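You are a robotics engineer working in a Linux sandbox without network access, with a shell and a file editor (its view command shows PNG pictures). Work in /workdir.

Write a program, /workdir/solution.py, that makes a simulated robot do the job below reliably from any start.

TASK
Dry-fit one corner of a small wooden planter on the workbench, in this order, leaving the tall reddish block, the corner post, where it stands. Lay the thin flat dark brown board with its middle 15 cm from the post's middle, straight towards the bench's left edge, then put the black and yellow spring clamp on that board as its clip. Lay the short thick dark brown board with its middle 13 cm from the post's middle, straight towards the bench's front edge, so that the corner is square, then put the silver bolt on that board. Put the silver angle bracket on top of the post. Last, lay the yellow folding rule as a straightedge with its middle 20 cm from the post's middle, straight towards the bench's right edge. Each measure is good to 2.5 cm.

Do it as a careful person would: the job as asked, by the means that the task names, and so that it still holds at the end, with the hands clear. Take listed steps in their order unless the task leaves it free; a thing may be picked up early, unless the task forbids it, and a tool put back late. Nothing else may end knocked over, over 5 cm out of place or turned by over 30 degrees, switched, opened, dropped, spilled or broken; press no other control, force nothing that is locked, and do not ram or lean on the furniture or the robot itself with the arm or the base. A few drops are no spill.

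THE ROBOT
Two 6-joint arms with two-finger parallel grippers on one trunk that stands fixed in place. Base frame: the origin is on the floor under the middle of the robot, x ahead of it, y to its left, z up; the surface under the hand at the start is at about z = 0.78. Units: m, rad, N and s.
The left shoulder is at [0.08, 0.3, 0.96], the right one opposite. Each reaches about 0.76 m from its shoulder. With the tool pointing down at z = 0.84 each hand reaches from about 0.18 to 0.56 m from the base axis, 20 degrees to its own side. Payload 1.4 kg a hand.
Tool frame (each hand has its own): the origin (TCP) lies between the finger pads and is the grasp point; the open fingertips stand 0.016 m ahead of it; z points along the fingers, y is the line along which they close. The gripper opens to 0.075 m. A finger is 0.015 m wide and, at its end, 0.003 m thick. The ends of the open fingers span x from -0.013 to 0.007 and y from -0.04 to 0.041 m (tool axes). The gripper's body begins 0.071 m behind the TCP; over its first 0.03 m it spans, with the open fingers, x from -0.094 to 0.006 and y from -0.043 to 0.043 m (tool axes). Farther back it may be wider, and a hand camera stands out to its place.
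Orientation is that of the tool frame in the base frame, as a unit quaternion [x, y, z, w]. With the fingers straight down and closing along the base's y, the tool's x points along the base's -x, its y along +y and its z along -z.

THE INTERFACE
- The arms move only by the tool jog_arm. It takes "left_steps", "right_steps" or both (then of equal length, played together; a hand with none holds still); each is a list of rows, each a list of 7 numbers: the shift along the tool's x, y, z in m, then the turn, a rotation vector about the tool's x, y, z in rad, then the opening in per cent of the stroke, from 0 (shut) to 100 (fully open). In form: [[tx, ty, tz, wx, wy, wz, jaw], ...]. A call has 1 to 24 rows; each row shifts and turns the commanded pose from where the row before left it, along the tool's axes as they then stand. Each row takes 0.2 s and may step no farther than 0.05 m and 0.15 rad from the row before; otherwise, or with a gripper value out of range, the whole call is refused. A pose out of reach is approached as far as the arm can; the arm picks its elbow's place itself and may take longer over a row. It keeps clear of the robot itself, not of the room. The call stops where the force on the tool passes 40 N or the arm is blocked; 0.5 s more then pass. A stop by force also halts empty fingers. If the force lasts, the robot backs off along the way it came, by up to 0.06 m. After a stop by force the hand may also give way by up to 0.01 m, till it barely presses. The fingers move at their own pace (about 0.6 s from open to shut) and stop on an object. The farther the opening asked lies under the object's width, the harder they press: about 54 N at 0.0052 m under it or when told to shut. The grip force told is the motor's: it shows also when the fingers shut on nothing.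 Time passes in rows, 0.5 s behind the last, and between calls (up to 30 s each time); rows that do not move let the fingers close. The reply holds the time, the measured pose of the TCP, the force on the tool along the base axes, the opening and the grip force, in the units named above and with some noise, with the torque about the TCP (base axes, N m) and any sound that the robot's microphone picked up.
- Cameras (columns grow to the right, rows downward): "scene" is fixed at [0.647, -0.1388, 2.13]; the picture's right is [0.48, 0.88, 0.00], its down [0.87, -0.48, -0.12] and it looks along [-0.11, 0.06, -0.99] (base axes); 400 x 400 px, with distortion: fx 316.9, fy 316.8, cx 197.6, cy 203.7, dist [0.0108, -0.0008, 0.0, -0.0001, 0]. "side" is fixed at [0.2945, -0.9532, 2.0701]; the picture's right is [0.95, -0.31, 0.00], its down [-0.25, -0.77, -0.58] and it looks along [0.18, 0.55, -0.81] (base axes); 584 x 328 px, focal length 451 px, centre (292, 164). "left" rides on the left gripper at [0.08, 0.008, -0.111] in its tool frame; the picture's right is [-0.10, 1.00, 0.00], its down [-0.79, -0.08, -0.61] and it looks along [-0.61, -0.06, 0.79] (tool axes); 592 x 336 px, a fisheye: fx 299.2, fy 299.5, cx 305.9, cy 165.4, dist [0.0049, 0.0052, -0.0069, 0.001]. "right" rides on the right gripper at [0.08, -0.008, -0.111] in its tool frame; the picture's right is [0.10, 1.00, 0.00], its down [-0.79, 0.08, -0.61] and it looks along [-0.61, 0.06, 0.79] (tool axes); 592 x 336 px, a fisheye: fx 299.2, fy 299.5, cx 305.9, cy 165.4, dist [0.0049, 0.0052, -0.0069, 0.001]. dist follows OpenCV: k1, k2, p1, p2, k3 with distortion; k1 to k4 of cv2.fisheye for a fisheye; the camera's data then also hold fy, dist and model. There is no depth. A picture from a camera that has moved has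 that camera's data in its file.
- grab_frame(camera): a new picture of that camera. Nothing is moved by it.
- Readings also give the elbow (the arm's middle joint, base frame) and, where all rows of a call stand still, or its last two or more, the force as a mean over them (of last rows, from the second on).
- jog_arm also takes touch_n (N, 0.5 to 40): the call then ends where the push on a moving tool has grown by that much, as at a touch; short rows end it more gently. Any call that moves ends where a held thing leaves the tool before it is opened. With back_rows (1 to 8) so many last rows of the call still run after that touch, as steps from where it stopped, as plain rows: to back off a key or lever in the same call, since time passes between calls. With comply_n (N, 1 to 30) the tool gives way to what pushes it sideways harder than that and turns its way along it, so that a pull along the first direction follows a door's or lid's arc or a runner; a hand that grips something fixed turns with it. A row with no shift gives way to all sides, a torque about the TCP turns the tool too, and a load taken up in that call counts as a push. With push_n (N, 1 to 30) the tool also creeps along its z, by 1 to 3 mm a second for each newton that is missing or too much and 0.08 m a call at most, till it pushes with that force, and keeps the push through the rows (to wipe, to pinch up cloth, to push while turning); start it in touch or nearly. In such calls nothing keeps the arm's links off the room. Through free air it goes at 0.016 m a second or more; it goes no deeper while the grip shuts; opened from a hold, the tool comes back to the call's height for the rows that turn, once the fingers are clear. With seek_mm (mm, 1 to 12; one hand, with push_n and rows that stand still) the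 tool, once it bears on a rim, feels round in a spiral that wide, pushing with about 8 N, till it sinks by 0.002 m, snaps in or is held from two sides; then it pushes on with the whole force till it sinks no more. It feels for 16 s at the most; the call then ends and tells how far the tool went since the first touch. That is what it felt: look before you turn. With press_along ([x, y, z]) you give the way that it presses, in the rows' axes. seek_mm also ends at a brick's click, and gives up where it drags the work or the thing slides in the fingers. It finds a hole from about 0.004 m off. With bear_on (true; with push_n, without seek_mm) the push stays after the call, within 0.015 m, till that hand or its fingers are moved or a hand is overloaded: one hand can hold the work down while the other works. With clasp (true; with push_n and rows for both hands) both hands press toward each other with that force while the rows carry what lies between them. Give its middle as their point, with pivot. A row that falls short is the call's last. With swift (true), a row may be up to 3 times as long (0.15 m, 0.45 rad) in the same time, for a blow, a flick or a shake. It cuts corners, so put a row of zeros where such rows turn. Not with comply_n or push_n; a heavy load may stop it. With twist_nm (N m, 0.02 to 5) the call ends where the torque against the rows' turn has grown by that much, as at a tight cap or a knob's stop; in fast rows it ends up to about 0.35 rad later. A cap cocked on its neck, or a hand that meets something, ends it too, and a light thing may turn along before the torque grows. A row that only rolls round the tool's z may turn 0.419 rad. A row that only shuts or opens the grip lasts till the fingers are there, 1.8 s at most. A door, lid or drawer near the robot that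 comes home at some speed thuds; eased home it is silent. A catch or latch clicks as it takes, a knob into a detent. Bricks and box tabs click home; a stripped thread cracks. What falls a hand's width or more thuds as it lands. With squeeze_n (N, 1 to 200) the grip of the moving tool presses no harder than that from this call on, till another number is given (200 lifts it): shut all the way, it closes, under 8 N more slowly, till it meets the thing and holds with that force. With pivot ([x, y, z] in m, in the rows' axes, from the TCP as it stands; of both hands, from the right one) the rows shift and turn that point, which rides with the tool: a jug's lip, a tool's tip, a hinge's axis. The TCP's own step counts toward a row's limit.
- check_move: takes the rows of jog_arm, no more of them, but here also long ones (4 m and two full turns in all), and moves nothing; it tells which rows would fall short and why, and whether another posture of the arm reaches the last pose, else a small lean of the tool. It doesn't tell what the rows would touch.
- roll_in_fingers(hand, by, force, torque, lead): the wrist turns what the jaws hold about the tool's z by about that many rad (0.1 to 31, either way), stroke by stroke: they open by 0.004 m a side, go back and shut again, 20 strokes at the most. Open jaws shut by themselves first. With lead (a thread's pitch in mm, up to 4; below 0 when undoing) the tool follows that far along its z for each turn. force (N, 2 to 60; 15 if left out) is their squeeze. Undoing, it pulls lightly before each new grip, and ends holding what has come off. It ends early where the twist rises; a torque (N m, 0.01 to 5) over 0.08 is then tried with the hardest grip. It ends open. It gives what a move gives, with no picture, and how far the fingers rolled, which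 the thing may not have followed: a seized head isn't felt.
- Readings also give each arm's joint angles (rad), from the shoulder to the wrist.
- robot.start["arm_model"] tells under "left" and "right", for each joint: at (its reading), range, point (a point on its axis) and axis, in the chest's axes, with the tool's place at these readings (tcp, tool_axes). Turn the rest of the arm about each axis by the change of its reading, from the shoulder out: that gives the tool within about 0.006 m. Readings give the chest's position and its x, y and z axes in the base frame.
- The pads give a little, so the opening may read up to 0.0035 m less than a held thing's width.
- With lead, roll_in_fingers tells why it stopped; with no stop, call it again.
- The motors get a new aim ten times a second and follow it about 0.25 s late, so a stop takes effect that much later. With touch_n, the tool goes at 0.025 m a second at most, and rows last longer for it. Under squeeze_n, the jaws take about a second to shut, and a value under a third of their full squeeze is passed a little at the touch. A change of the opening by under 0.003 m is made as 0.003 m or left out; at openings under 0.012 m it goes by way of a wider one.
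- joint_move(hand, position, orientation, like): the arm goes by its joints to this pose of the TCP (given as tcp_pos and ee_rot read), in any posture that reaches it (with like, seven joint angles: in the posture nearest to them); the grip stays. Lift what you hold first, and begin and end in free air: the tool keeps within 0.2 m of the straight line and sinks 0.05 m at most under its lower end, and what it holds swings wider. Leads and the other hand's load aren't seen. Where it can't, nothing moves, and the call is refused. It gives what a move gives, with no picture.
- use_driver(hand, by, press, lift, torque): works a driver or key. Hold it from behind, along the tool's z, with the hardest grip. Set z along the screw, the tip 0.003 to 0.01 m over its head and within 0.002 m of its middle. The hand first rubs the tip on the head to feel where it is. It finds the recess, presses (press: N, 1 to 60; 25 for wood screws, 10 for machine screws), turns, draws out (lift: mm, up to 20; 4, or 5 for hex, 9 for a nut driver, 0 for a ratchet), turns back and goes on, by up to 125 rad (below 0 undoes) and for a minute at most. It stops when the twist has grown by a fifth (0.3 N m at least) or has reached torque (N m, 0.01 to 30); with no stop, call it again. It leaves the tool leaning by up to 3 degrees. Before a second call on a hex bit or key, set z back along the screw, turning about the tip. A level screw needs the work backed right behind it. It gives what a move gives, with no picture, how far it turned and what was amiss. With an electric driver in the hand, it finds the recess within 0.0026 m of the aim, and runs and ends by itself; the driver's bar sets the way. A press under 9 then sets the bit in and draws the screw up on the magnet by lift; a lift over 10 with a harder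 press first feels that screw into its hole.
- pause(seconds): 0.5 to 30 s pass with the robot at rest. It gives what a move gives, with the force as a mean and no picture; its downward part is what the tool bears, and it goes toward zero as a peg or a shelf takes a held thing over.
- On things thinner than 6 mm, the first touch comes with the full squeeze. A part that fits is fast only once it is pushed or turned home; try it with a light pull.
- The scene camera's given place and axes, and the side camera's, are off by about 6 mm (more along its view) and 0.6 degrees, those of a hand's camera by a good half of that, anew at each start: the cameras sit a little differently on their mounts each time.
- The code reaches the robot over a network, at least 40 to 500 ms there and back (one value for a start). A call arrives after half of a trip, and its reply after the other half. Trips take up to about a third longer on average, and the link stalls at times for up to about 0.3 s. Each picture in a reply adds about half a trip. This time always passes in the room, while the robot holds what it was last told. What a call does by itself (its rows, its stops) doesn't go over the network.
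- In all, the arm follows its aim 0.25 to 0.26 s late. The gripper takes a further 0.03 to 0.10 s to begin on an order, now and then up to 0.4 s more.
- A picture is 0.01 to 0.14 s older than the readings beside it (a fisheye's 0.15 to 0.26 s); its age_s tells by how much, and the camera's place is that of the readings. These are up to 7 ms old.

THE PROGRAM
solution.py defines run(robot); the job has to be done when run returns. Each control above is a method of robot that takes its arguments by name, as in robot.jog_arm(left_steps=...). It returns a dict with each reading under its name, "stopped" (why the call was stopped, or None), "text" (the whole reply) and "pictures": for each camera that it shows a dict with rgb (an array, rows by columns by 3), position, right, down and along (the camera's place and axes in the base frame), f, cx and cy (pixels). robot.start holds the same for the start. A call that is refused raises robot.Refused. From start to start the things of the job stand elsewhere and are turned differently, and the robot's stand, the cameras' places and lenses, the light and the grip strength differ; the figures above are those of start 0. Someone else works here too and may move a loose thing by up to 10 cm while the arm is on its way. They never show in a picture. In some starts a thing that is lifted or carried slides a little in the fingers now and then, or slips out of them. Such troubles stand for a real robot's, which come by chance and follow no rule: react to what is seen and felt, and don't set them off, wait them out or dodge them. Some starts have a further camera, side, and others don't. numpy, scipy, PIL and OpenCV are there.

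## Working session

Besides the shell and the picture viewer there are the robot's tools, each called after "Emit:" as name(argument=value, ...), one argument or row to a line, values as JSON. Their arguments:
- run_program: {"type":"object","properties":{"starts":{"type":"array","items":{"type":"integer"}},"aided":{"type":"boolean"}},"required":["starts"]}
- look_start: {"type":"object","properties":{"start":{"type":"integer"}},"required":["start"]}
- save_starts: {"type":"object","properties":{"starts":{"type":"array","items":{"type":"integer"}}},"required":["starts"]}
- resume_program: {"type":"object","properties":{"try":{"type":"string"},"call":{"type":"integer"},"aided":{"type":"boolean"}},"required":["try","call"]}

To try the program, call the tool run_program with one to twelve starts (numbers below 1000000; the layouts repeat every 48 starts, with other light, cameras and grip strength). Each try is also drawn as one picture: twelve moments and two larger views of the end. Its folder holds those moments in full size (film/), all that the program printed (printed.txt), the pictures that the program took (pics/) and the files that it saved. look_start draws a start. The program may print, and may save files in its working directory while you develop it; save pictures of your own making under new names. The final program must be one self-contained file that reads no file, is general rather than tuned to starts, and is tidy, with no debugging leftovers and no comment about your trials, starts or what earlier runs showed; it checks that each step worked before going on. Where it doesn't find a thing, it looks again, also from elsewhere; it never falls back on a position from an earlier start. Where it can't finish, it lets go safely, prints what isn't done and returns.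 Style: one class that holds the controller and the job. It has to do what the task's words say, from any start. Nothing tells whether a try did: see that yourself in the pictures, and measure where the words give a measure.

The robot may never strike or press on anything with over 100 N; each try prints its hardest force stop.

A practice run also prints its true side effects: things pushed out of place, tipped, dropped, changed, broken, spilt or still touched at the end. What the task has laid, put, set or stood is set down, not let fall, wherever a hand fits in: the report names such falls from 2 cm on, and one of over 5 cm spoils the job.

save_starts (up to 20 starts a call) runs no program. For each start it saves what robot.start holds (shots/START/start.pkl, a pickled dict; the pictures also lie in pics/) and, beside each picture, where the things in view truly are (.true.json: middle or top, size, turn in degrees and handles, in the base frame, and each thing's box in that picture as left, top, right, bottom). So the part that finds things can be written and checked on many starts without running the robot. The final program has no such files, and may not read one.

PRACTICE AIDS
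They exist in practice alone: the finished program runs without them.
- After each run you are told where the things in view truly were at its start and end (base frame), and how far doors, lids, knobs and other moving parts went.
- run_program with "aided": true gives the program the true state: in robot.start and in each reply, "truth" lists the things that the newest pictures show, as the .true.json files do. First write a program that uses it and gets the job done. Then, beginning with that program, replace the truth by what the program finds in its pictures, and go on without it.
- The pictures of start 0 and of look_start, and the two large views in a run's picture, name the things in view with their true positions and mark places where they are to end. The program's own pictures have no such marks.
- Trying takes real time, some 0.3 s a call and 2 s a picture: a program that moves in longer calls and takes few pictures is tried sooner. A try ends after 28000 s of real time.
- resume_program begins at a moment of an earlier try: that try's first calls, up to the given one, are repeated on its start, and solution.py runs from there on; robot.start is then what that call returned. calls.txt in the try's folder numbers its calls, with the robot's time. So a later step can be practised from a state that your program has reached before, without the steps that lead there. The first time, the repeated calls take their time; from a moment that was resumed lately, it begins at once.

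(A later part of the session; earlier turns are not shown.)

```bash
cd /workdir; cat src/7_plan.py
```

```text
    # ------------------------------------------------------------------ planning

    def strain(self, arm, tools):
        """Postures for tool poses and their cost, infinite where they are out of reach."""
        postures, reach = self.solve(arm, tools)
        cost = 0.02 / np.maximum(reach, 1e-3) + 0.8 * (postures[..., 4] - np.pi / 2) ** 2 + 0.1 * postures[..., 5] ** 2
        return postures, np.where(reach > 0.004, cost, np.inf)

    @staticmethod
    def crowding(gaps):
        return np.where(gaps > 0.004, (0.016 / np.maximum(gaps, 0.004)) ** 2, np.inf)

    def pose_cost(self, arm, tools, openings, bodies):
        postures, cost = self.strain(arm, tools)
        near = np.isfinite(cost)
        if near.any():
            points, radii = self.arm_spheres(arm, postures[near], openings[near])
            above = (points[..., 2] - radii)[:, radii > 0].min(1) - BENCH_Z
            cost[near] += self.crowding(np.minimum(self.clearance(points, bodies + [self.trunk], radii), above))
        return cost

    def station_cost(self, arm, tools, exits, openings, bodies):
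        """The cost of working at tool poses, and for each the best of its shifts to a pose in free air."""
        cost, leaving = self.pose_cost(arm, tools, openings, bodies), np.full(exits.shape[:2], np.inf)
        near = np.isfinite(cost)
        for k in range(exits.shape[1]):
            leaving[near, k] = 0.2 * k + np.max([
                self.pose_cost(arm, shifted(tools[near], share * exits[near, k]), openings[near], bodies)
                for share in (0.5, 1)], 0)
        return np.maximum(cost, leaving.min(1)), exits[np.arange(len(exits)), leaving.argmin(1)]

    def surroundings(self, thing, ignored=()):
        """What a hand at a thing has to keep off. It may come close to the top of the thing's base."""
        base = self.things.get(STEPS[thing.name])
        if base is None or base.pose is None or base.name in ignored:
            return self.bodies(thing.name, *ignored)
        low, high = base.shape.boxes[0]
        return self.bodies(thing.name, base.name, *ignored) + [self.crate(base.pose, low, high - [0, 0, 0.012])]

    def target(self, name):
        """The pose on the bench that the job gives to a board or the rule."""
        ahead, left = STEPS[name]
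        return flat_pose(*(self.things["post"].pose[:2, 3] + [ahead, left]), BENCH_Z, np.arctan2(left, ahead))

    def lane(self, thing, bodies):
        """Poses from a plank's target back towards the robot, with the cost of pushing it home from each."""
        poses = shifted(self.target(thing.name), np.outer(np.arange(26), [-0.01, 0, 0]))
        skins = carry(poses, thing.shape.skin)
        gaps = np.minimum(self.clearance(skins, [body for body in bodies if body.name in self.things]),
                          self.clearance(skins, self.clutter) + 0.025)
        lane = Record(poses=poses, lying=self.crowding(gaps), pushing=np.full(len(poses), np.inf))
        if STEPS[thing.name][1]:
            axes = tool_axes(0, PUSH_TILT)
            corner = [-thing.shape.size[1] / 2, 0, 0.003 + (FINGER_FRONT - FINGER[0, 1]) * np.sin(PUSH_TILT)]
            lane.tools = frame(poses[:, :3, 3] + corner - axes @ [FINGER[0, 1], 0, FINGER[0, 0]], axes)
            lane.arm = self.arms["left" if STEPS[thing.name][1] > 0 else "right"]
            cost = self.pose_cost(lane.arm, lane.tools, np.full(len(poses), STROKE), bodies)
            lane.pushing[:-2] = np.maximum.accumulate(cost + lane.lying)[2:]
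        return lane

    def goals(self, thing, bodies):
        """The poses in which a thing may be set down for its step, and their costs."""
        base = self.things.get(STEPS[thing.name])
        if base is None:
            lane = self.lane(thing, bodies)
            costs = np.r_[lane.lying[:2] + [0, 1.5], np.inf, lane.pushing[3:] + 3 + 0.1 * np.arange(3, len(lane.poses))]
            return Record(poses=lane.poses, costs=costs)
        places = [(0, 0, 0)]
        if base.name == "post":
            places = [*block((-0.012, 0, 0.012), (-0.012, 0, 0.012), (0,)), *block((-0.012,), (-0.012, 0.012), (0.14, 0.28))]
        x, y, tip = np.repeat(places, 36, 0).T
        yaw = np.tile(np.radians(np.arange(0, 360, 10)), len(places))
        seats = flat_pose(0, 0, 0, yaw + yaw_of(base.pose)) @ frame([*np.negative(SEATS[thing.name]), 0])
        poses = frame(base.pose[:3, 3] + np.c_[x, y, 0 * x], turn([0, -1, 0], tip)) @ seats
        poses[:, 2, 3] += base.pose[2, 3] + base.shape.size[2] - carry(poses, thing.shape.skin)[..., 2].min(1)
        askew = np.abs({"clamp": np.cos(yaw), "bolt": np.sin(yaw), "bracket": 0 * yaw}[thing.name])
        gaps = self.clearance(carry(poses, thing.shape.skin), [body for body in bodies if body.pose is not base.pose])
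        costs = np.where(askew < 0.8, 4 * askew ** 2 + 80 * np.hypot(x, y) + 20 * tip, np.inf)
        return Record(poses=poses, costs=costs + self.crowding(gaps))

    def free_spots(self, thing):
        """Poses on the bench where a thing is out of the way of all that is still to do."""
        x, y, yaw = block(np.arange(0.31, 0.62, 0.04), np.arange(-0.44, 0.49, 0.04), np.arange(0, thing.shape.period, np.pi / 6)).T
        poses = flat_pose(x, y, BENCH_Z, yaw)
        skins = carry(poses, thing.shape.skin[::3])
        taken = self.bodies(thing.name)
        for name, step in STEPS.items():
            if name not in self.done and not isinstance(step, str) and not name == thing.name == self.next_step():
                half = np.abs(self.target(name)[:2, :2]) @ self.things[name].shape.size[:2] / 2
                middle = frame(self.target(name)[:3, 3])
                taken.append(self.crate(middle, (*-half, 0), (*half, 0.1)))
                if step[1] and name == self.next_step() and middle[0, 3] > 0.55:
                    taken += [self.crate(middle, (0.5 - middle[0, 3], -half[1], 0), (*half, 0.1)),
                              self.crate(middle, (0.3 - middle[0, 3], -0.04, 0), (0, 0.04, 0.1))]
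        gaps = self.clearance(skins, taken)
        free = (gaps > 0.018) & self.on_bench(skins, -0.01).all(1) & self.on_bench(poses[:, :3, 3], 0.06)
        costs = (0.04 / np.maximum(gaps, 0.018)) ** 2 + 4 * np.linalg.norm(poses[:, :2, 3] - thing.pose[:2, 3], axis=1)
        return Record(poses=poses[free], costs=costs[free])

    def best_setting(self, arm, grasps, costs, goals, bodies):
        """The cheapest pair of a grasp and a goal that an arm can serve, or None."""
        usable, open_goals = np.flatnonzero(np.isfinite(costs)), np.flatnonzero(np.isfinite(goals.costs))
        usable = usable[np.argsort(costs[usable])[:600 if len(open_goals) < 100 else 200]]
        open_goals = open_goals[np.argsort(goals.costs[open_goals])[:500]]
        if not len(usable) or not len(open_goals):
            return None
        goal, grasp = (index.ravel() for index in np.meshgrid(open_goals, usable))
        tools, known = goals.poses[goal] @ grasps.holds[grasp], goals.costs[goal] + costs[grasp]
        least, best = known + self.strain(arm, tools)[1], None
        for batch in np.array_split(np.argsort(least)[:6000], 15):
            if not len(batch) or least[batch[0]] >= (best.cost - 0.3 if best else np.inf):
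                break
            exits = grasps.exits[grasp[batch]] @ np.swapaxes(goals.poses[goal[batch], :3, :3], 1, 2)
            cost, exits = self.station_cost(arm, tools[batch], exits, grasps.openings[grasp[batch]], bodies)
            k = (cost + known[batch]).argmin()
            if cost[k] + known[batch[k]] < (best.cost if best else np.inf):
                best = Record(arm=arm, cost=cost[k] + known[batch[k]], grasp=grasp[batch[k]],
                              goal=goals.poses[goal[batch[k]]], exit=exits[k])
        return best

    def plan_transfer(self, thing, goals, bodies):
        """The cheapest way to take a thing and set it down at one of some goals, or None."""
        grasps, plans = thing.shape.grasps, []
        swung = carry(thing.pose @ grasps.poses @ inverse(grasps.holds), thing.shape.skin[::3])
        knocking = 20 * (self.clearance(swung, bodies) < min(self.clearance(carry(thing.pose, thing.shape.skin)[None], bodies)[0], 0.005) - 0.001)
        for arm in self.arms.values():
            costs, exits = self.station_cost(arm, thing.pose @ grasps.poses, grasps.exits @ thing.pose[:3, :3].T,
                                             grasps.openings, bodies)
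            plan = self.best_setting(arm, grasps, costs + grasps.costs + knocking, goals, bodies)
            if plan:
                plan.thing, plan.goals, plan.entry = thing, goals, exits[plan.grasp]
                plans.append(plan)
        return min(plans, key=lambda plan: plan.cost, default=None)

    def onward_costs(self, thing, spots, goals, bodies):
        """Roughly what it would cost to take a thing on from each of some spots to its goals."""
        grasps, onward = thing.shape.grasps, np.full(len(spots.poses), np.inf)
        plain = np.flatnonzero(np.abs(grasps.poses - grasps.holds).max((1, 2)) < 1e-6)
        plain, open_goals = plain[np.argsort(grasps.costs[plain])[:200]], np.argsort(goals.costs)[:500]
        for arm in self.arms.values():
            tools = goals.poses[open_goals, None] @ grasps.holds[plain]
            costs = self.strain(arm, tools)[1] + goals.costs[open_goals, None]
            tools = tools[costs.argmin(0), np.arange(len(plain))]
            costs = costs.min(0) + grasps.costs[plain] + self.pose_cost(arm, tools, grasps.openings[plain], bodies)
            best = np.argsort(costs)[:24]
            taking = self.strain(arm, spots.poses[:, None] @ grasps.poses[plain[best]])[1]
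            onward = np.minimum(onward, (taking + costs[best]).min(1))
        return onward

    def plan_stopover(self, thing, goals, bodies):
        """A move to a free spot from which a thing can be taken on to its goals, or None."""
        spots = self.free_spots(thing)
        spots.costs += self.onward_costs(thing, spots, goals, bodies)
        return self.plan_transfer(thing, spots, bodies)

    def plan_clearing(self, thing):
        """A move that takes a thing out of the way, or None."""
        spots, bodies = self.free_spots(thing), self.surroundings(thing)
        spots.costs += 20 * (np.linalg.norm(spots.poses[:, :2, 3] - thing.pose[:2, 3], axis=1) < 0.06)
        base = self.things.get(STEPS[thing.name])
        if base and base.name in STEPS:
            now, base.pose = base.pose, self.target(base.name)
            spots.costs += 0.5 * np.minimum(self.onward_costs(thing, spots, self.goals(thing, []), []), 20)
            base.pose = now
        return self.plan_transfer(thing, spots, bodies)

    def plan_step(self, thing):
        """The next move for a thing's step: straight there, by a stopover, or first clearing the way."""
        movable = [other for other in self.bodies(thing.name) if other.name in STEPS and other.name not in self.done]
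        riders = [other for other in self.bodies(thing.name) if STEPS.get(other.name) == thing.name and other.pose[2, 3] > BENCH_Z]
        if riders:
            return self.plan_clearing(riders[0])
        best, best_cost = None, np.inf
        for blockers in (group for count in range(3) for group in combinations(movable, count)):
            bodies = self.surroundings(thing, [other.name for other in blockers])
            for planner, extra in ((self.plan_transfer, 8 * len(blockers)), (self.plan_stopover, 8 * len(blockers) + 5)):
                if best_cost > extra + 8:
                    plan = planner(thing, self.goals(thing, bodies), bodies)
                    cost = plan.cost + extra if plan else np.inf
                    if cost < best_cost and blockers:
                        plan = next(filter(None, map(self.plan_clearing, blockers)), None)
                    if plan and cost < best_cost:
                        best, best_cost = plan, cost
        return best
```

```bash
cd /workdir; cat src/8_job.py; cat dev/dbg.py | head -120
```

```text
    # ------------------------------------------------------------------ looking around

    @staticmethod
    def adopt(thing, found, sure):
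        """Believe a fit, and count it as checked from a score on. Without a fair fit the thing is lost."""
        if found and found.score > 0.2:
            thing.pose, thing.shape, thing.checked = found.pose, found.shape, found.score > sure
        else:
            thing.pose, thing.checked = None, False

    @staticmethod
    def lose(thing):
        thing.misses.append(thing.pose)
        thing.pose, thing.checked, thing.upset = None, False, thing.touched or thing.looks > 2

    def track(self, thing, view):
        """Find a thing in an overhead view. A known pose stands unless the view has changed and shows a better one."""
        known = thing.pose is not None and (thing.checked or thing.name in SEATS)
        if known:
            change = view.tones - self.scene.tones
            change = sample(change, self.project(view, carry(thing.pose, thing.shape.skin))) - np.median(change, (0, 1))
            (score,), (sight,) = self.outline_match(view, self.visible_part(view, thing, thing.pose),
                                                    thing.shape, thing.pose[None], 0.002)
            if np.abs(change).mean() < 0.03 or sight < 0.2:
                return
        found = self.search(thing, [view])
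        if not known or max(found.score - 0.15 if found else 0, 0.12) > score:
            self.adopt(thing, found, np.inf if thing.name in SEATS else 0.5)

    def survey(self):
        """Fold the arms aside and read the things, the clutter and the map from above."""
        for arm in self.arms.values():
            self.attempt(self.park, arm)
        first, second = (self.robot.grab_frame(camera="scene")["pictures"]["scene"] for _ in range(2))
        view = self.make_view(first, self.overhead)
        view.rgb = (view.rgb + second["rgb"]) / 2
        for arm in self.arms.values():
            self.hide_arm(view, arm)
        if self.bench is None:
            self.find_bench(view)
        self.add_colours(view)
        for thing in self.things.values():
            self.track(thing, view)
        self.find_clutter(view)
        grey, shown = self.bench_texture(view, np.s_[:, :])
        self.scene, self.map = view, Record(grey=grey, shown=shown)

    def sweep(self, scatter, close_views=()):
        """Look over the bench with both hands, for the calibration and for all things in doubt."""
        views = []
        for arm, lookout in product(self.arms.values(), LOOKOUTS):
            x, y, z, yaw, tilt = lookout + scatter * self.random.normal(0, [0.02, 0.04, 0.0, 0.4, 0.1])
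            posture, reach = self.solve(arm, frame([x, y * arm.sign, z], tool_axes(yaw * arm.sign, tilt)))
            free = reach > 0.003 and self.room_around(arm, posture[None], self.bodies())[0] > 0.03
            if free and self.attempt(self.visit, arm, posture):
                views.append(self.look(arm))
        views = [self.scene, *close_views] + [view for view in views if view.registered]
        for thing in self.things.values():
            if not thing.checked:
                self.adopt(thing, self.search(thing, views), np.inf if thing.touched else 0.85 * PROOF[thing.name])
            elif thing.name == "post":
                self.adopt(thing, self.fit(thing, thing.shape, thing.pose, views, 0.009), 0.33)

    def anchor_map(self):
        """Correct the overhead camera's pose by what the arms have found, so that the map lies in the base frame."""
        error = self.calibration[:4].copy()
        self.overhead = self.as_mapped(self.overhead, -error)
        self.bench = tuple(corner - error[:2] for corner in self.bench)
        for body in self.bodies():
            body.pose = self.as_mapped(body.pose, -error)
        self.doubt -= self.doubt[:, :4] @ np.linalg.solve(self.doubt[:4, :4], self.doubt[:4])
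        self.calibration[:4] = self.doubt[:4] = self.doubt[:, :4] = 0

    def inspect(self, thing):
        """Make sure of a thing's pose with a hand's camera, from several sides if need be, or else look for it."""
        target, views, tried = thing.pose[:3, 3] + [0, 0, thing.shape.size[2] / 2], [], []
        blinds = [body for body in self.bodies(thing.name) if body.name != STEPS[thing.name]]
        for arm in sorted(self.arms.values(), key=lambda arm: np.linalg.norm(self.tool_pose(arm)[:3, 3] - target)):
            for posture, eye in zip(*self.viewpoints(arm, target, blinds)):
                if len(views) > 2 or len(tried) > 5 or any(np.linalg.norm(eye - other) < 0.08 for other in tried):
                    continue
                tried.append(eye)
                if self.attempt(self.visit, arm, posture):
                    views.append(self.look(arm))
                    found = self.best_fit(thing, [thing.pose], views)
                    share = 1.2 - 0.13 * len(views) - 0.04 * min(self.times_missed(thing, thing.pose), 2)
                    if found and found.score > PROOF[thing.name] * (share + 0.15 * (found.shape is not thing.shapes[0])):
                        thing.looks = 0
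                        return self.adopt(thing, found, 0.0)
        print(f"The {thing.name} isn't where it seemed to be.")
        self.lose(thing)
        self.survey()
        return self.sweep(1.0, views)

    # ------------------------------------------------------------------ handling

    def approach(self, arm, goal, way_in):
        """Take a hand to a pose in free air before a goal, and look from there."""
        self.visit(arm, self.solve(arm, shifted(goal, way_in))[0])
        return self.look(arm)

    def enter(self, arm, goal, way_in):
        """Go gently from free air to a goal. Returns how far short of it the tool is held up."""
        arm.way_out = shifted(goal, way_in)
        self.settle(arm, arm.way_out)
        return self.settle(arm, goal, 0.006)

    def withdraw(self, arm):
        goal, arm.way_out = arm.way_out, None
        if goal is not None and self.glide(arm, goal, 0.01) > 0.007:
            self.glide(arm, goal, 0.01)

    def holds(self, arm):
        width = self.grip_width(arm)
        return width > 0.0007 and abs(width + 0.001 - arm.grip.width) < 0.002 + 0.18 * arm.grip.width

    def pick(self, plan):
        arm, thing, grasps = plan.arm, plan.thing, plan.thing.shape.grasps
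        grasp, arm.opening = grasps.poses[plan.grasp], grasps.openings[plan.grasp]
        arm.grip = Record(choice=plan.grasp, width=grasps.widths[plan.grasp], opening=arm.opening)
        view = self.approach(arm, thing.pose @ grasp, plan.entry)
        found = self.fit(thing, thing.shape, thing.pose, [view], 0.009)
        if found.sight > 0.25:
            if found.score < PROOF[thing.name] * (0.62 if thing.checked else 0.85):
                self.lose(thing)
                raise Setback(f"the {thing.name} isn't before the fingers")
            self.reconcile(arm, view, thing, found)
        goal, upset = thing.pose @ grasp, thing.upset
        thing.touched, thing.upset, thing.checked = True, True, False
        if self.enter(arm, goal, plan.entry) < 0.008:
            miss = (inverse(goal) @ self.tool_pose(arm))[:3, 3] * [1, 0, 1]
            self.set_fingers(arm, 0.0)
            if self.holds(arm):
                arm.held, arm.grip.load = thing, inverse(grasps.holds[plan.grasp] @ frame(miss))
                thing.upset, thing.misses = upset, []
                return self.withdraw(arm)
            if self.grip_width(arm) < 0.001:
                self.lose(thing)
        grasps.costs += 3 * (np.abs(grasps.poses - grasp).max((1, 2)) < 0.25)
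        raise Setback(f"the fingers didn't get hold of the {thing.name}")

    def way_down(self, plan, goal):
        """The steepest way onto a goal that the arm has room for, and a high one onto the post."""
        shares, heights = block((0, 0.5, 1), (0.05, 0.04, 0.03) if plan.goal[2, 3] > BENCH_Z + 0.1 else (0.035, 0.028)).T
        ways = np.c_[np.outer(shares, plan.exit[:2]), heights]
        costs = 4 * shares - 150 * heights + self.pose_cost(
            plan.arm, shifted(goal, ways), np.full(len(ways), plan.arm.grip.opening), self.surroundings(plan.arm.held))
        return ways[costs.argmin()] if np.isfinite(costs.min()) else plan.exit

    def put(self, plan, leeway=0.03):
        """Set a load down. It may have slid in the fingers, so it may land early by some leeway."""
        arm, thing = plan.arm, plan.arm.held
        goal = shifted(plan.goal @ inverse(arm.grip.load), [0, 0, -0.002])
        way_in = self.way_down(plan, goal) + [0, 0, 0.002]
        self.approach(arm, goal, way_in)
        if not self.holds(arm):
            raise Setback(f"the {thing.name} has slipped out of the fingers")
        if self.enter(arm, goal, way_in) > leeway:
            raise Setback(f"something is in the way of the {thing.name}")
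        arm.way_out = shifted(goal, plan.exit + [0, 0, 0.002])
        self.release(arm)

    def release(self, arm):
        self.glide(arm, self.tool_pose(arm))
        pose, thing, arm.held = self.tool_pose(arm) @ arm.grip.load, arm.held, None
        thing.pose = flat_pose(*pose[:2, 3], self.floor_under(thing, pose[:3, 3]), yaw_of(pose))
        self.set_fingers(arm, arm.grip.opening)
        self.withdraw(arm)

    def push(self, thing):
        """Push a plank that lies square before its target out to it with both fingertips. False if it can't be."""
        lane = self.lane(thing, self.bodies(thing.name))
        (back, aside), askew = self.misplacement(thing)
        index = round(-back / 0.01)
        if not 0 < index < len(lane.poses) or np.isinf(lane.pushing[index]) or abs(aside) > 0.011 or askew > 0.2:
            return False
        arm, rise = lane.arm, np.array([0, 0, 0.05])
        start, end = shifted(lane.tools[[index + 2, 0]], [0, aside, 0])
        arm.opening, thing.checked, thing.touched = STROKE, False, True
        self.approach(arm, start, rise)
        if self.enter(arm, start, rise) > 0.008:
            raise Setback(f"the fingers don't get behind the {thing.name}")
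        for share in np.linspace(1, 0, index // 3 + 2)[1:]:
            goal = shifted(end, share * (start - end)[:3, 3])
            arm.way_out = shifted(goal, rise - [0.03, 0, 0])
            if (self.glide if share else self.settle)(arm, goal, 0.008) > 0.012:
                raise Setback(f"the {thing.name} doesn't slide")
        self.glide(arm, shifted(end, [-0.012, 0, 0.004]))
        self.withdraw(arm)
        thing.pose = self.target(thing.name)
        return True

    # ------------------------------------------------------------------ setbacks

    def attempt(self, move, *arguments):
        """Make a move and tell whether it worked. If it didn't, leave the hands empty and in free air."""
        try:
            move(*arguments)
            return True
        except Setback as setback:
            print(f"Setback: {setback}")
        for unload in (self.set_aside, self.set_aside, self.lower, self.lower):
            with suppress(Setback):
                self.recover(unload)
                break
        return False

    def recover(self, unload):
        """Note what has slipped, open empty fingers, back out, and unload what is still held."""
        self.reply = self.robot.pause(seconds=1.0)
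        for arm in self.arms.values():
            if arm.held and not self.holds(arm):
                arm.held.pose, arm.held.upset, arm.held.fallen, arm.held = None, True, True, None
                if arm.way_out is None:
                    arm.way_out = shifted(self.tool_pose(arm), [-0.01, 0, 0.03])
            if not arm.held and not arm.opening:
                self.set_fingers(arm, arm.grip.opening)
            self.withdraw(arm)
            if arm.held:
                unload(arm)

    def set_aside(self, arm):
        """Put what a hand holds on a free spot."""
        thing, grasps = arm.held, arm.held.shape.grasps
        costs = np.where(np.arange(len(grasps.costs)) == arm.grip.choice, 0, np.inf)
        plan = self.best_setting(arm, grasps, costs, self.free_spots(thing), self.surroundings(thing))
        if plan is None:
            raise Setback(f"there is no place for the {thing.name}")
        self.put(plan, np.inf)

    def lower(self, arm):
        """Lower what a hand holds till it rests on something, and let go."""
        tool = self.tool_pose(arm)
        height = carry(tool @ arm.grip.load, arm.held.shape.skin)[:, 2].min() - BENCH_Z
        with suppress(Setback):
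            for share in np.linspace(0, 1, int(abs(height) / 0.015) + 2)[1:]:
                if self.glide(arm, shifted(tool, [0, 0, -share * height]), 0.006) > 0.008:
                    break
        arm.way_out = tool
        self.release(arm)

    # ------------------------------------------------------------------ the job

    def misplacement(self, thing):
        """A plank's offset from its target, and by how much it is turned from it."""
        target = self.target(thing.name)
        return (thing.pose - target)[:2, 3], abs((yaw_of(thing.pose) - yaw_of(target) + np.pi / 2) % np.pi - np.pi / 2)

    def in_place(self, thing):
        """Whether a thing's step holds. What was passed or has been tried often isn't corrected for a trifle."""
        base = self.things[STEPS[thing.name] if thing.name in SEATS else "post"]
        if thing.pose is None or base.pose is None or thing.fallen:
            return False
        if thing.name in SEATS:
            seat = carry(inverse(base.pose) @ thing.pose, [(*SEATS[thing.name], 0)])[0]
            return thing.checked and seat[2] > 0.01 and (np.abs(seat[:2]) < base.shape.size[:2] / 2 - 0.008).all()
        offset, askew = self.misplacement(thing)
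        slack = 1.5 if thing.name in self.done or thing.moves > 3 else 1.0
        return np.linalg.norm(offset) < 0.014 * slack and askew < 0.14 * slack

    def next_step(self):
        return next((name for name in STEPS if name not in self.done), None)

    def settle_doubts(self):
        """Look for what is lost and look closely at what is unsure, a few times at the most."""
        for thing in self.things.values():
            while (thing.pose is None or thing.name in SEATS and not thing.checked) and thing.looks < 8:
                thing.looks += 1
                if thing.pose is None:
                    thing.upset = thing.touched or thing.looks > 2
                    self.sweep(1.0)
                else:
                    self.inspect(thing)

    def work_on(self, thing):
        """Make the next move for a thing's step. What has fallen is taken up again, wherever it lies."""
        fallen, thing.fallen = thing.fallen, False
        if not fallen and thing.name not in SEATS and self.push(thing):
            return
        plan = self.plan_step(thing)
        if plan is None:
            thing.checked = False
            raise Setback(f"no way was found to move the {thing.name}")
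        self.pick(plan)
        self.put(plan)
        if plan.thing.name in SEATS:
            self.inspect(plan.thing)

    def prepare(self):
        """Fold the arms, map the bench and calibrate the arms against the map."""
        for side, arm in self.arms.items():
            self.find_seat(arm, self.robot.start["pictures"][side])
        self.attempt(self.follow, {
            side: [self.posture(arm), self.solve(arm, shifted(self.tool_pose(arm), [-0.03, 0, 0.07]))[0], self.rest_posture(arm)]
            for side, arm in self.arms.items()})
        self.survey()
        self.sweep(0.0)
        self.anchor_map()

    def run(self):
        self.prepare()
        while True:
            self.survey()
            self.settle_doubts()
            self.done = {name for name in STEPS if self.in_place(self.things[name])}
            thing = self.things.get(self.next_step())
            if thing is None or thing.pose is None or self.things["post"].pose is None or thing.moves > 11:
                break
            thing.moves += 1
            self.attempt(self.work_on, thing)
        for arm in self.arms.values():
            self.attempt(self.park, arm)
        left = [name for name in STEPS if name not in self.done]
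        print("Not done: " + ", ".join(left) + "." if left else "All steps are done and measured.")


def run(robot):
    PlanterCorner(robot).run()


_out, _print = open('log.txt', 'w'), print


def print(*a):
    _print(*a, file=_out)
    if str(a[0]).startswith(('Setback', 'The ', 'Not done', 'All steps', 'RESULT')): _print(*[str(x)[:200] for x in a])


class _Log:
    def __init__(s, robot):
        s.r, s.start, s.Refused, s.calls, s.truth, s.t = robot, robot.start, robot.Refused, [], {}, 0
        s.note(robot.start)
    def note(s, out):
        names = {'cherry block': 'post', 'spring clamp': 'clamp', 'angle bracket': 'bracket', 'folding rule': 'rule', 'bolt': 'bolt'}
        s.t = out.get('t', s.t)
        for t in out.get('truth', []) or []:
            n = names.get(t['name'])
            if t['name'] == 'walnut offcut': n = 'thin board' if max(t['size']) > .135 else 'thick board'
            if n: s.truth[n] = t
    def __getattr__(s, name):
        def call(**k):
            out = getattr(s.r, name)(**k)
            s.calls.append((name, k, out)); s.note(out)
            if out.get('stopped'): print('Setback (stop at call %d)' % len(s.calls)); print('   [%d] STOP %s' % (len(s.calls), out['stopped']))
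            return out
        return call
    def save(s):
        import pickle
        pickle.dump((s.start, s.calls), open('log.pkl', 'wb'))


class _Debug(PlanterCorner):
    def say(s, *a): print('[%d %.0fs]' % (len(s.robot.calls), s.robot.t), *a)
    def true(s, n):
        t = s.robot.truth.get(n)
        if t is None: return None
        p = flat_pose(*t['centre'][:2], t['centre'][2] - t['size'][2] / 2, np.radians(t['yaw']))
        return p @ frame([-0.002, -0.022, 0]) if n == 'clamp' else p
    def err(s, th, pose=None):
        pose = th.pose if pose is None else pose
        tp, post = s.true(th.name), s.true('post')
        if pose is None: return 'LOST'
        if tp is None or post is None or s.things['post'].pose is None: return '(%.3f %.3f %.0f)' % (*pose[:2, 3], np.degrees(yaw_of(pose)))
        d = (pose - tp)[:3, 3] - (0 if th.name == 'post' else (s.things['post'].pose - post)[:3, 3]); per = th.shape.period
        return '(%.0f %.0f %.0fd%s%s)' % (d[0] * 1e3, d[1] * 1e3, np.degrees((yaw_of(pose) - yaw_of(tp) + per / 2) % per - per / 2), ' z%.0f' % (d[2] * 1e3) if abs(d[2]) > .012 else '', ' S%d' % [x is th.shape for x in th.shapes].index(True) if th.shape is not th.shapes[0] else '')
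    def state(s): return ' '.join('%s%s%s' % (n[:5], '*' if th.checked else '', s.err(th)) for n, th in s.things.items())
    def survey(s):
        super().survey(); s.say('survey', s.state())
    def sweep(s, *a):
        super().sweep(*a); s.say('sweep ', s.state(), 'S', (s.calibration[:4] * 1e3).round(0))
    def adopt(s, th, found, sure):
        s.say('   adopt', th.name, found and '%.2f/%.2f %s' % (found.score, found.sight, s.err(th, found.pose) if th.shape else ''))
        return super().adopt(th, found, sure)
    def track(s, th, view):
        if th.pose is not None and (th.checked or th.name in SEATS):
            ch = view.tones - s.scene.tones; ch = np.abs(sample(ch, s.project(view, carry(th.pose, th.shape.skin))) - np.median(ch, (0, 1))).mean()
            if ch > .03: s.say('   track', th.name, 'change %.3f' % ch, 'score %.2f/%.2f' % tuple(x[0] for x in s.outline_match(view, s.visible_part(view, th, th.pose), th.shape, th.pose[None], 0.002)))
        super().track(th, view)
    def search(s, th, views):
        f = super().search(th, views)
        if th.pose is not None and (th.checked or th.name in SEATS) and f: s.say('   rival', th.name, '%.2f' % f.score, s.err(th, f.pose))
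        return f
    def look(s, arm):
        before = s.tool_pose(arm); v = super().look(arm)
        s.say('   look', arm.side, 'reg' if v.registered else 'UNREGISTERED', ((s.tool_pose(arm) - before)[:3, 3] * 1e3).round(1), 'h%.0f' % ((v.pose[2, 3] - .78) * 1e3)); return v
    def fit(s, th, shape, guess, views, span, any_turn=False):
        f = super().fit(th, shape, guess, views, span, any_turn)
        if len(views) == 1 and views[0].fisheye and span < .02: s.say('   fit', th.name, '%.2f/%.2f' % (f.score, f.sight), 'was', s.err(th, guess), 'now', s.err(th, f.pose))
        return f
    def reconcile(s, arm, view, th, found):
        before = s.tool_pose(arm); super().reconcile(arm, view, th, found)
        s.say('   reconciled', s.err(th), 'tool', ((s.tool_pose(arm) - before)[:3, 3] * 1e3).round(1))
    def best_fit(s, th, guesses, views):
        f = super().best_fit(th, guesses, views)
        if len(guesses) == 1 and views[0].fisheye: s.say('   inspect', th.name, len(views), f and '%.2f/%.2f %s' % (f.score, f.sight, s.err(th, f.pose)))
        return f
    def pick(s, p):
        g = p.thing.shape.grasps; T = p.thing.pose @ g.poses[p.grasp]
        s.say('PICK', p.thing.name, p.arm.side, 'w%.0f open%.0f tilt%.0f' % (g.widths[p.grasp] * 1e3, g.openings[p.grasp] * 1e3, np.degrees(np.arcsin(-g.holds[p.grasp][2, 0]))), 'slant%.0f' % np.degrees(np.linalg.norm(change_between(g.poses[p.grasp], g.holds[p.grasp])[3:])), 'cost%.1f' % p.cost, 'at', T[:3, 3].round(3), 'entry', p.entry.round(3))
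        super().pick(p)
    def put(s, p, *a):
        s.say('PUT', p.arm.held.name, p.goal[:3, 3].round(3), 'yaw%.0f' % np.degrees(yaw_of(p.goal)), 'exit', p.exit.round(3)); super().put(p, *a)
    def push(s, th):
        r = super().push(th)
        if r: s.say('PUSHED', th.name)
        return r
    def glide(s, arm, goal, *a, **k):
        r = super().glide(arm, goal, *a, **k)
        s.say('      %s' % ('feel ' if a and a[0] < .009 else 'glide'), ((s.tool_pose(arm) - goal)[:3, 3] * 1e3).round(1), 'F', np.round(s.reply[arm.side + '_contact_force'], 0), 'w%.1f' % (s.grip_width(arm) * 1e3)); return r
    def set_fingers(s, arm, opening, **k):
        r = super().set_fingers(arm, opening, **k)
        s.say('      fingers %.0f -> %.1f' % (opening * 1e3, s.grip_width(arm) * 1e3), 'N', s.reply[arm.side + '_grip_force'], 'F', np.round(s.reply[arm.side + '_contact_force'], 0)); return r


def run(robot):
    robot = _Log(robot)
    try:
        _Debug(robot).run()
        robot.grab_frame(camera='scene')
        T = robot.truth
        if T:
            c = lambda n: np.array(T[n]['centre']); p0 = [t for t in robot.start['truth'] if t['name'] == 'cherry block'][0]['centre']
            line = 'RESULT post %.0f |' % (np.linalg.norm(c('post') - p0) * 1e3)
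            for n, st in STEPS.items():
                if isinstance(st, str): line += ' %s %.0f,%.0f,z%.0f' % (n[:5], *((c(n) - c(st)) * 1e3))
                else: line += ' %s %.0f,%.0f,%.0fd,h%.0f' % (n[:5], *((c(n) - c('post'))[:2] - st) * 1e3, (T[n]['yaw'] + 45) % 90 - 45, (c(n)[2] - .78) * 2e3)
            print(line)
    finally:
        robot.save()
        _out.close()
```

Emit:
run_program(
  starts=[7,10,12,14,15],
  aided=true,
)

```text
start 7: the program ran to its end; ended at 360 s after 182 calls; force stops 0; side effects: none; picture: runs/016_start7/film.png
truly, at the start (base frame, m): walnut offcut middle [0.37, -0.014, 0.79], turned -90.0 degrees; workbench top top [0.66, 0.06, 0.78], turned -90.0 degrees; spring clamp middle [0.384, 0.187, 0.792], turned 65.0 degrees; walnut offcut middle [0.411, -0.204, 0.8], turned 0.0 degrees; bolt middle [0.454, -0.408, 0.789], turned 165.0 degrees; angle bracket middle [0.521, -0.24, 0.81], turned 83.0 degrees; cherry block middle [0.614, -0.098, 0.845], turned -90.0 degrees; folding rule middle [0.39, -0.438, 0.797], turned -90.0 degrees; peg holder middle [0.65, 0.319, 0.826], turned -85.0 degrees; wood screw middle [0.656, 0.251, 0.809], turned -48.0 degrees; wood screw middle [0.644, 0.387, 0.809], turned -85.0 degrees; left bench drawer middle [0.525, 0.322, 0.645], slid to 0.0 (shut 0.0, open 0.36); right bench drawer middle [0.525, -0.203, 0.645], slid to 0.0 (shut 0.0, open 0.36); wood screw middle [0.679, 0.535, 0.809], turned -47.0 degrees; pencil middle [0.751, -0.48, 0.784], turned -90.0 degrees; clamp holder middle [0.75, 0.524, 0.825], turned -84.0 degrees
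truly, at the end (base frame, m): walnut offcut middle [0.613, 0.051, 0.79], turned -91.0 degrees; workbench top top [0.66, 0.06, 0.78], turned -90.0 degrees; spring clamp middle [0.619, 0.066, 0.812], turned 7.0 degrees; walnut offcut middle [0.485, -0.097, 0.8], turned 0.0 degrees; bolt middle [0.485, -0.095, 0.829], turned 179.0 degrees; angle bracket middle [0.61, -0.089, 0.94], turned 101.0 degrees; cherry block middle [0.614, -0.098, 0.845], turned -90.0 degrees; folding rule middle [0.611, -0.296, 0.797], turned 90.0 degrees
truly, parts that move: left bench drawer slides from 0 (shut) to 360 (open) mm: 0 at the start, 0 to 0 on the way, 0 at the end; right bench drawer slides from 0 (shut) to 360 (open) mm: 0 at the start, 0 to 0 on the way, 0 at the end; clamp pad slides from -18 (shut) to 120 (open) mm: -0 at the start, -0 to -0 on the way, -0 at the end; clamp screw turns from 0 (shut) to 360 (open) degrees: -0 at the start, -0 to -0 on the way, -0 at the end
All steps are done and measured.
RESULT post 0 | thin  -1,-1,-1d,h20 clamp 6,15,z22 thick 1,1,0d,h40 bolt 0,2,z29 brack -4,9,z95 rule -3,2,0d,h34

start 10: the program ran to its end; ended at 472 s after 206 calls; force stops 0; side effects: none; picture: runs/016_start10/film.png
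truly, at the start (base frame, m): walnut offcut middle [0.289, 0.209, 0.79], turned -90.0 degrees; workbench top top [0.61, 0.06, 0.78], turned -90.0 degrees; spring clamp middle [0.514, 0.155, 0.792], turned -43.0 degrees; walnut offcut middle [0.327, -0.319, 0.8], turned 0.0 degrees; bolt middle [0.567, -0.312, 0.789], turned 126.0 degrees; angle bracket middle [0.507, -0.224, 0.81], turned -83.0 degrees; cherry block middle [0.541, -0.096, 0.845], turned -90.0 degrees; folding rule middle [0.438, -0.355, 0.797], turned -90.0 degrees; wood screw middle [0.606, 0.263, 0.809], turned -48.0 degrees; peg holder middle [0.6, 0.331, 0.826], turned -85.0 degrees; wood screw middle [0.594, 0.399, 0.809], turned -85.0 degrees; wood screw middle [0.629, 0.547, 0.809], turned -47.0 degrees; pencil middle [0.701, -0.48, 0.784], turned -90.0 degrees; clamp holder middle [0.7, 0.536, 0.825], turned -84.0 degrees; wood screw middle [0.717, 0.55, 0.809], turned -84.0 degrees
truly, at the end (base frame, m): walnut offcut middle [0.543, 0.056, 0.79], turned -91.0 degrees; workbench top top [0.61, 0.06, 0.78], turned -90.0 degrees; spring clamp middle [0.545, 0.067, 0.812], turned -1.0 degrees; walnut offcut middle [0.409, -0.095, 0.8], turned 180.0 degrees; bolt middle [0.409, -0.094, 0.829], turned 178.0 degrees; angle bracket middle [0.536, -0.096, 0.94], turned -154.0 degrees; cherry block middle [0.541, -0.096, 0.845], turned -90.0 degrees; folding rule middle [0.538, -0.298, 0.797], turned 89.0 degrees
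truly, parts that move: right bench drawer slides from 0 (shut) to 360 (open) mm: 0 at the start, 0 to 0 on the way, 0 at the end; clamp screw turns from 0 (shut) to 360 (open) degrees: -0 at the start, -0 to -0 on the way, -0 at the end; clamp pad slides from -18 (shut) to 120 (open) mm: -0 at the start, -0 to -0 on the way, -0 at the end
All steps are done and measured.
RESULT post 0 | thin  2,2,-1d,h20 clamp 2,11,z22 thick -2,1,0d,h40 bolt 0,1,z29 brack -5,0,z95 rule -3,-2,-1d,h34

start 12: the program ran to its end; ended at 560 s after 246 calls; force stops 0; side effects: none; picture: runs/016_start12/film.png
truly, at the start (base frame, m): walnut offcut middle [0.383, 0.026, 0.79], turned -90.0 degrees; workbench top top [0.71, 0.11, 0.78], turned -90.0 degrees; spring clamp middle [0.551, 0.191, 0.792], turned 115.0 degrees; walnut offcut middle [0.525, -0.083, 0.8], turned 0.0 degrees; bolt middle [0.638, -0.373, 0.789], turned -170.0 degrees; angle bracket middle [0.546, -0.192, 0.81], turned -8.0 degrees; cherry block middle [0.64, 0.046, 0.845], turned -90.0 degrees; folding rule middle [0.37, -0.273, 0.797], turned -90.0 degrees; left bench drawer middle [0.575, 0.372, 0.645], slid to 0.0 (shut 0.0, open 0.36); wood screw middle [0.706, 0.322, 0.809], turned -48.0 degrees; peg holder middle [0.7, 0.39, 0.826], turned -85.0 degrees; right bench drawer middle [0.575, -0.153, 0.645], slid to 0.0 (shut 0.0, open 0.36); wood screw middle [0.694, 0.458, 0.809], turned -85.0 degrees; pencil middle [0.801, -0.43, 0.784], turned -90.0 degrees
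truly, at the end (base frame, m): walnut offcut middle [0.641, 0.198, 0.79], turned -91.0 degrees; workbench top top [0.71, 0.11, 0.78], turned -90.0 degrees; spring clamp middle [0.641, 0.183, 0.812], turned -179.0 degrees; walnut offcut middle [0.513, 0.056, 0.8], turned -1.0 degrees; bolt middle [0.514, 0.05, 0.829], turned -173.0 degrees; angle bracket middle [0.635, 0.034, 0.94], turned -49.0 degrees; cherry block middle [0.64, 0.046, 0.845], turned -90.0 degrees; folding rule middle [0.637, -0.154, 0.797], turned 90.0 degrees
truly, parts that move: left bench drawer slides from 0 (shut) to 360 (open) mm: 0 at the start, 0 to 0 on the way, 0 at the end; right bench drawer slides from 0 (shut) to 360 (open) mm: 0 at the start, 0 to 0 on the way, 0 at the end; clamp screw turns from 0 (shut) to 360 (open) degrees: -0 at the start, -0 to -0 on the way, -0 at the end
All steps are done and measured.
RESULT post 0 | thin  1,2,-1d,h20 clamp 0,-15,z22 thick 3,10,-1d,h40 bolt 1,-6,z29 brack -5,-12,z95 rule -3,0,0d,h34

start 14: the program ran to its end; ended at 428 s after 230 calls; force stops 0; side effects: none; picture: runs/016_start14/film.png
truly, at the start (base frame, m): walnut offcut middle [0.383, 0.128, 0.79], turned -90.0 degrees; workbench top top [0.71, 0.06, 0.78], turned -90.0 degrees; spring clamp middle [0.576, 0.036, 0.792], turned 176.0 degrees; walnut offcut middle [0.444, -0.152, 0.8], turned 0.0 degrees; bolt middle [0.571, -0.468, 0.789], turned -52.0 degrees; angle bracket middle [0.673, -0.313, 0.81], turned 162.0 degrees; cherry block middle [0.658, -0.095, 0.845], turned -90.0 degrees; folding rule middle [0.427, -0.318, 0.797], turned -90.0 degrees; left bench drawer middle [0.575, 0.322, 0.645], slid to 0.0 (shut 0.0, open 0.36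); right bench drawer middle [0.575, -0.203, 0.645], slid to 0.0 (shut 0.0, open 0.36); wood screw middle [0.694, 0.371, 0.809], turned -85.0 degrees; peg holder middle [0.7, 0.303, 0.826], turned -85.0 degrees; wood screw middle [0.706, 0.235, 0.809], turned -48.0 degrees; wood screw middle [0.729, 0.519, 0.809], turned -47.0 degrees
truly, at the end (base frame, m): walnut offcut middle [0.658, 0.052, 0.79], turned -91.0 degrees; workbench top top [0.71, 0.06, 0.78], turned -90.0 degrees; spring clamp middle [0.66, 0.035, 0.812], turned 179.0 degrees; walnut offcut middle [0.531, -0.09, 0.8], turned 0.0 degrees; bolt middle [0.536, -0.091, 0.829], turned -2.0 degrees; angle bracket middle [0.644, -0.095, 0.94], turned -157.0 degrees; cherry block middle [0.658, -0.095, 0.845], turned -90.0 degrees; folding rule middle [0.656, -0.292, 0.797], turned 90.0 degrees
truly, parts that move: left bench drawer slides from 0 (shut) to 360 (open) mm: 0 at the start, 0 to 0 on the way, 0 at the end; right bench drawer slides from 0 (shut) to 360 (open) mm: 0 at the start, 0 to 0 on the way, 0 at the end; clamp screw turns from 0 (shut) to 360 (open) degrees: -0 at the start, -0 to -0 on the way, -0 at the end; clamp pad slides from -18 (shut) to 120 (open) mm: -0 at the start, -0 to -0 on the way, -0 at the end
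All steps are done and measured.
RESULT post 0 | thin  0,-3,-1d,h20 clamp 2,-17,z22 thick 3,5,0d,h40 bolt 5,-1,z29 brack -14,0,z95 rule -2,3,0d,h34

start 15: the program ran to its end; ended at 519 s after 212 calls; force stops 0; side effects: none; picture: runs/016_start15/film.png
truly, at the start (base frame, m): walnut offcut middle [0.383, 0.301, 0.79], turned -90.0 degrees; workbench top top [0.66, 0.11, 0.78], turned -90.0 degrees; spring clamp middle [0.494, 0.268, 0.792], turned -116.0 degrees; walnut offcut middle [0.368, -0.131, 0.8], turned 0.0 degrees; bolt middle [0.565, -0.154, 0.789], turned 165.0 degrees; angle bracket middle [0.554, -0.087, 0.81], turned -2.0 degrees; cherry block middle [0.55, 0.062, 0.845], turned -90.0 degrees; folding rule middle [0.391, -0.363, 0.797], turned -90.0 degrees; left bench drawer middle [0.525, 0.372, 0.645], slid to 0.0 (shut 0.0, open 0.36); right bench drawer middle [0.525, -0.153, 0.645], slid to 0.0 (shut 0.0, open 0.36); peg holder middle [0.65, 0.451, 0.826], turned -85.0 degrees; wood screw middle [0.644, 0.519, 0.809], turned -85.0 degrees; pencil middle [0.751, -0.43, 0.784], turned -90.0 degrees
truly, at the end (base frame, m): walnut offcut middle [0.55, 0.215, 0.79], turned -90.0 degrees; workbench top top [0.66, 0.11, 0.78], turned -90.0 degrees; spring clamp middle [0.551, 0.202, 0.812], turned -177.0 degrees; walnut offcut middle [0.42, 0.065, 0.8], turned 1.0 degrees; bolt middle [0.418, 0.065, 0.829], turned 179.0 degrees; angle bracket middle [0.554, 0.076, 0.94], turned 50.0 degrees; cherry block middle [0.55, 0.062, 0.845], turned -90.0 degrees; folding rule middle [0.553, -0.137, 0.797], turned 90.0 degrees
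truly, parts that move: left bench drawer slides from 0 (shut) to 360 (open) mm: 0 at the start, 0 to 0 on the way, 0 at the end; right bench drawer slides from 0 (shut) to 360 (open) mm: 0 at the start, 0 to 0 on the way, 0 at the end; clamp pad slides from -18 (shut) to 120 (open) mm: -0 at the start, -0 to -0 on the way, -0 at the end
All steps are done and measured.
RESULT post 0 | thin  0,3,0d,h20 clamp 1,-13,z22 thick -0,3,1d,h40 bolt -2,0,z29 brack 4,14,z95 rule 3,1,0d,h34
```

```bash
cd /workdir; for d in runs/015_* runs/016_*; do echo $d $(grep -c PICK $d/log.txt) picks; grep -h '   fit ' $d/log.txt | awk '{print $4,$5,$6}' | tr '\n' ';' | sed 's/board //g; s/ was//g'; echo; done
```

```text
runs/015_start1 7 picks
clamp 0.52/0.90;thin 0.37/0.69;clamp 0.49/0.57;thick 0.76/0.69;bolt 0.65/1.00;bracket 0.64/0.53;rule 0.78/0.66;
runs/015_start2 7 picks
clamp 0.59/0.64;thin 0.59/0.77;clamp 0.63/0.65;thick 0.70/0.78;bolt 0.91/1.00;bracket 0.67/0.97;rule 0.75/0.70;
runs/015_start25 7 picks
thin 0.55/0.75;clamp 0.53/0.91;thick 0.55/0.64;bolt 0.93/1.00;bolt 0.81/1.00;bracket 0.82/1.00;rule 0.75/0.69;
runs/015_start30 7 picks
thin 0.35/0.73;thin 0.42/0.53;clamp 0.47/0.92;thick 0.53/0.80;bolt 0.90/1.00;bracket 0.62/0.94;rule 0.60/0.64;
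runs/015_start6 8 picks
clamp 0.61/0.88;thin 0.32/0.61;clamp 0.54/0.85;thick 0.37/0.69;thick 0.42/0.76;bolt 0.62/1.00;bracket 0.60/0.82;rule 0.79/0.65;
runs/016_start10 8 picks
clamp 0.64/0.69;thin 0.65/0.75;clamp 0.50/0.65;thick 0.72/0.83;thick 0.72/1.00;bolt 0.80/1.00;bracket 0.85/0.53;rule 0.76/0.66;
runs/016_start12 8 picks
clamp 0.52/0.89;thin 0.59/0.75;clamp 0.57/0.79;thick 0.63/0.78;thick 0.39/0.76;bolt 0.84/1.00;bracket 0.38/0.34;rule 0.79/0.64;
runs/016_start14 7 picks
clamp 0.63/0.84;thin 0.36/0.65;clamp 0.45/0.86;thick 0.59/0.50;bolt 0.72/1.00;bracket 0.91/0.59;rule 0.78/0.64;
runs/016_start15 8 picks
clamp 0.50/0.89;thin 0.61/0.76;clamp 0.56/0.84;thick 0.69/0.78;thick 0.57/0.78;bolt 0.78/1.00;bracket 0.68/1.00;rule 0.79/0.65;
runs/016_start7 6 picks
thin 0.36/0.74;clamp 0.61/0.93;thick 0.79/0.70;bolt 0.63/0.87;bracket 0.50/0.67;rule 0.71/0.70;
```

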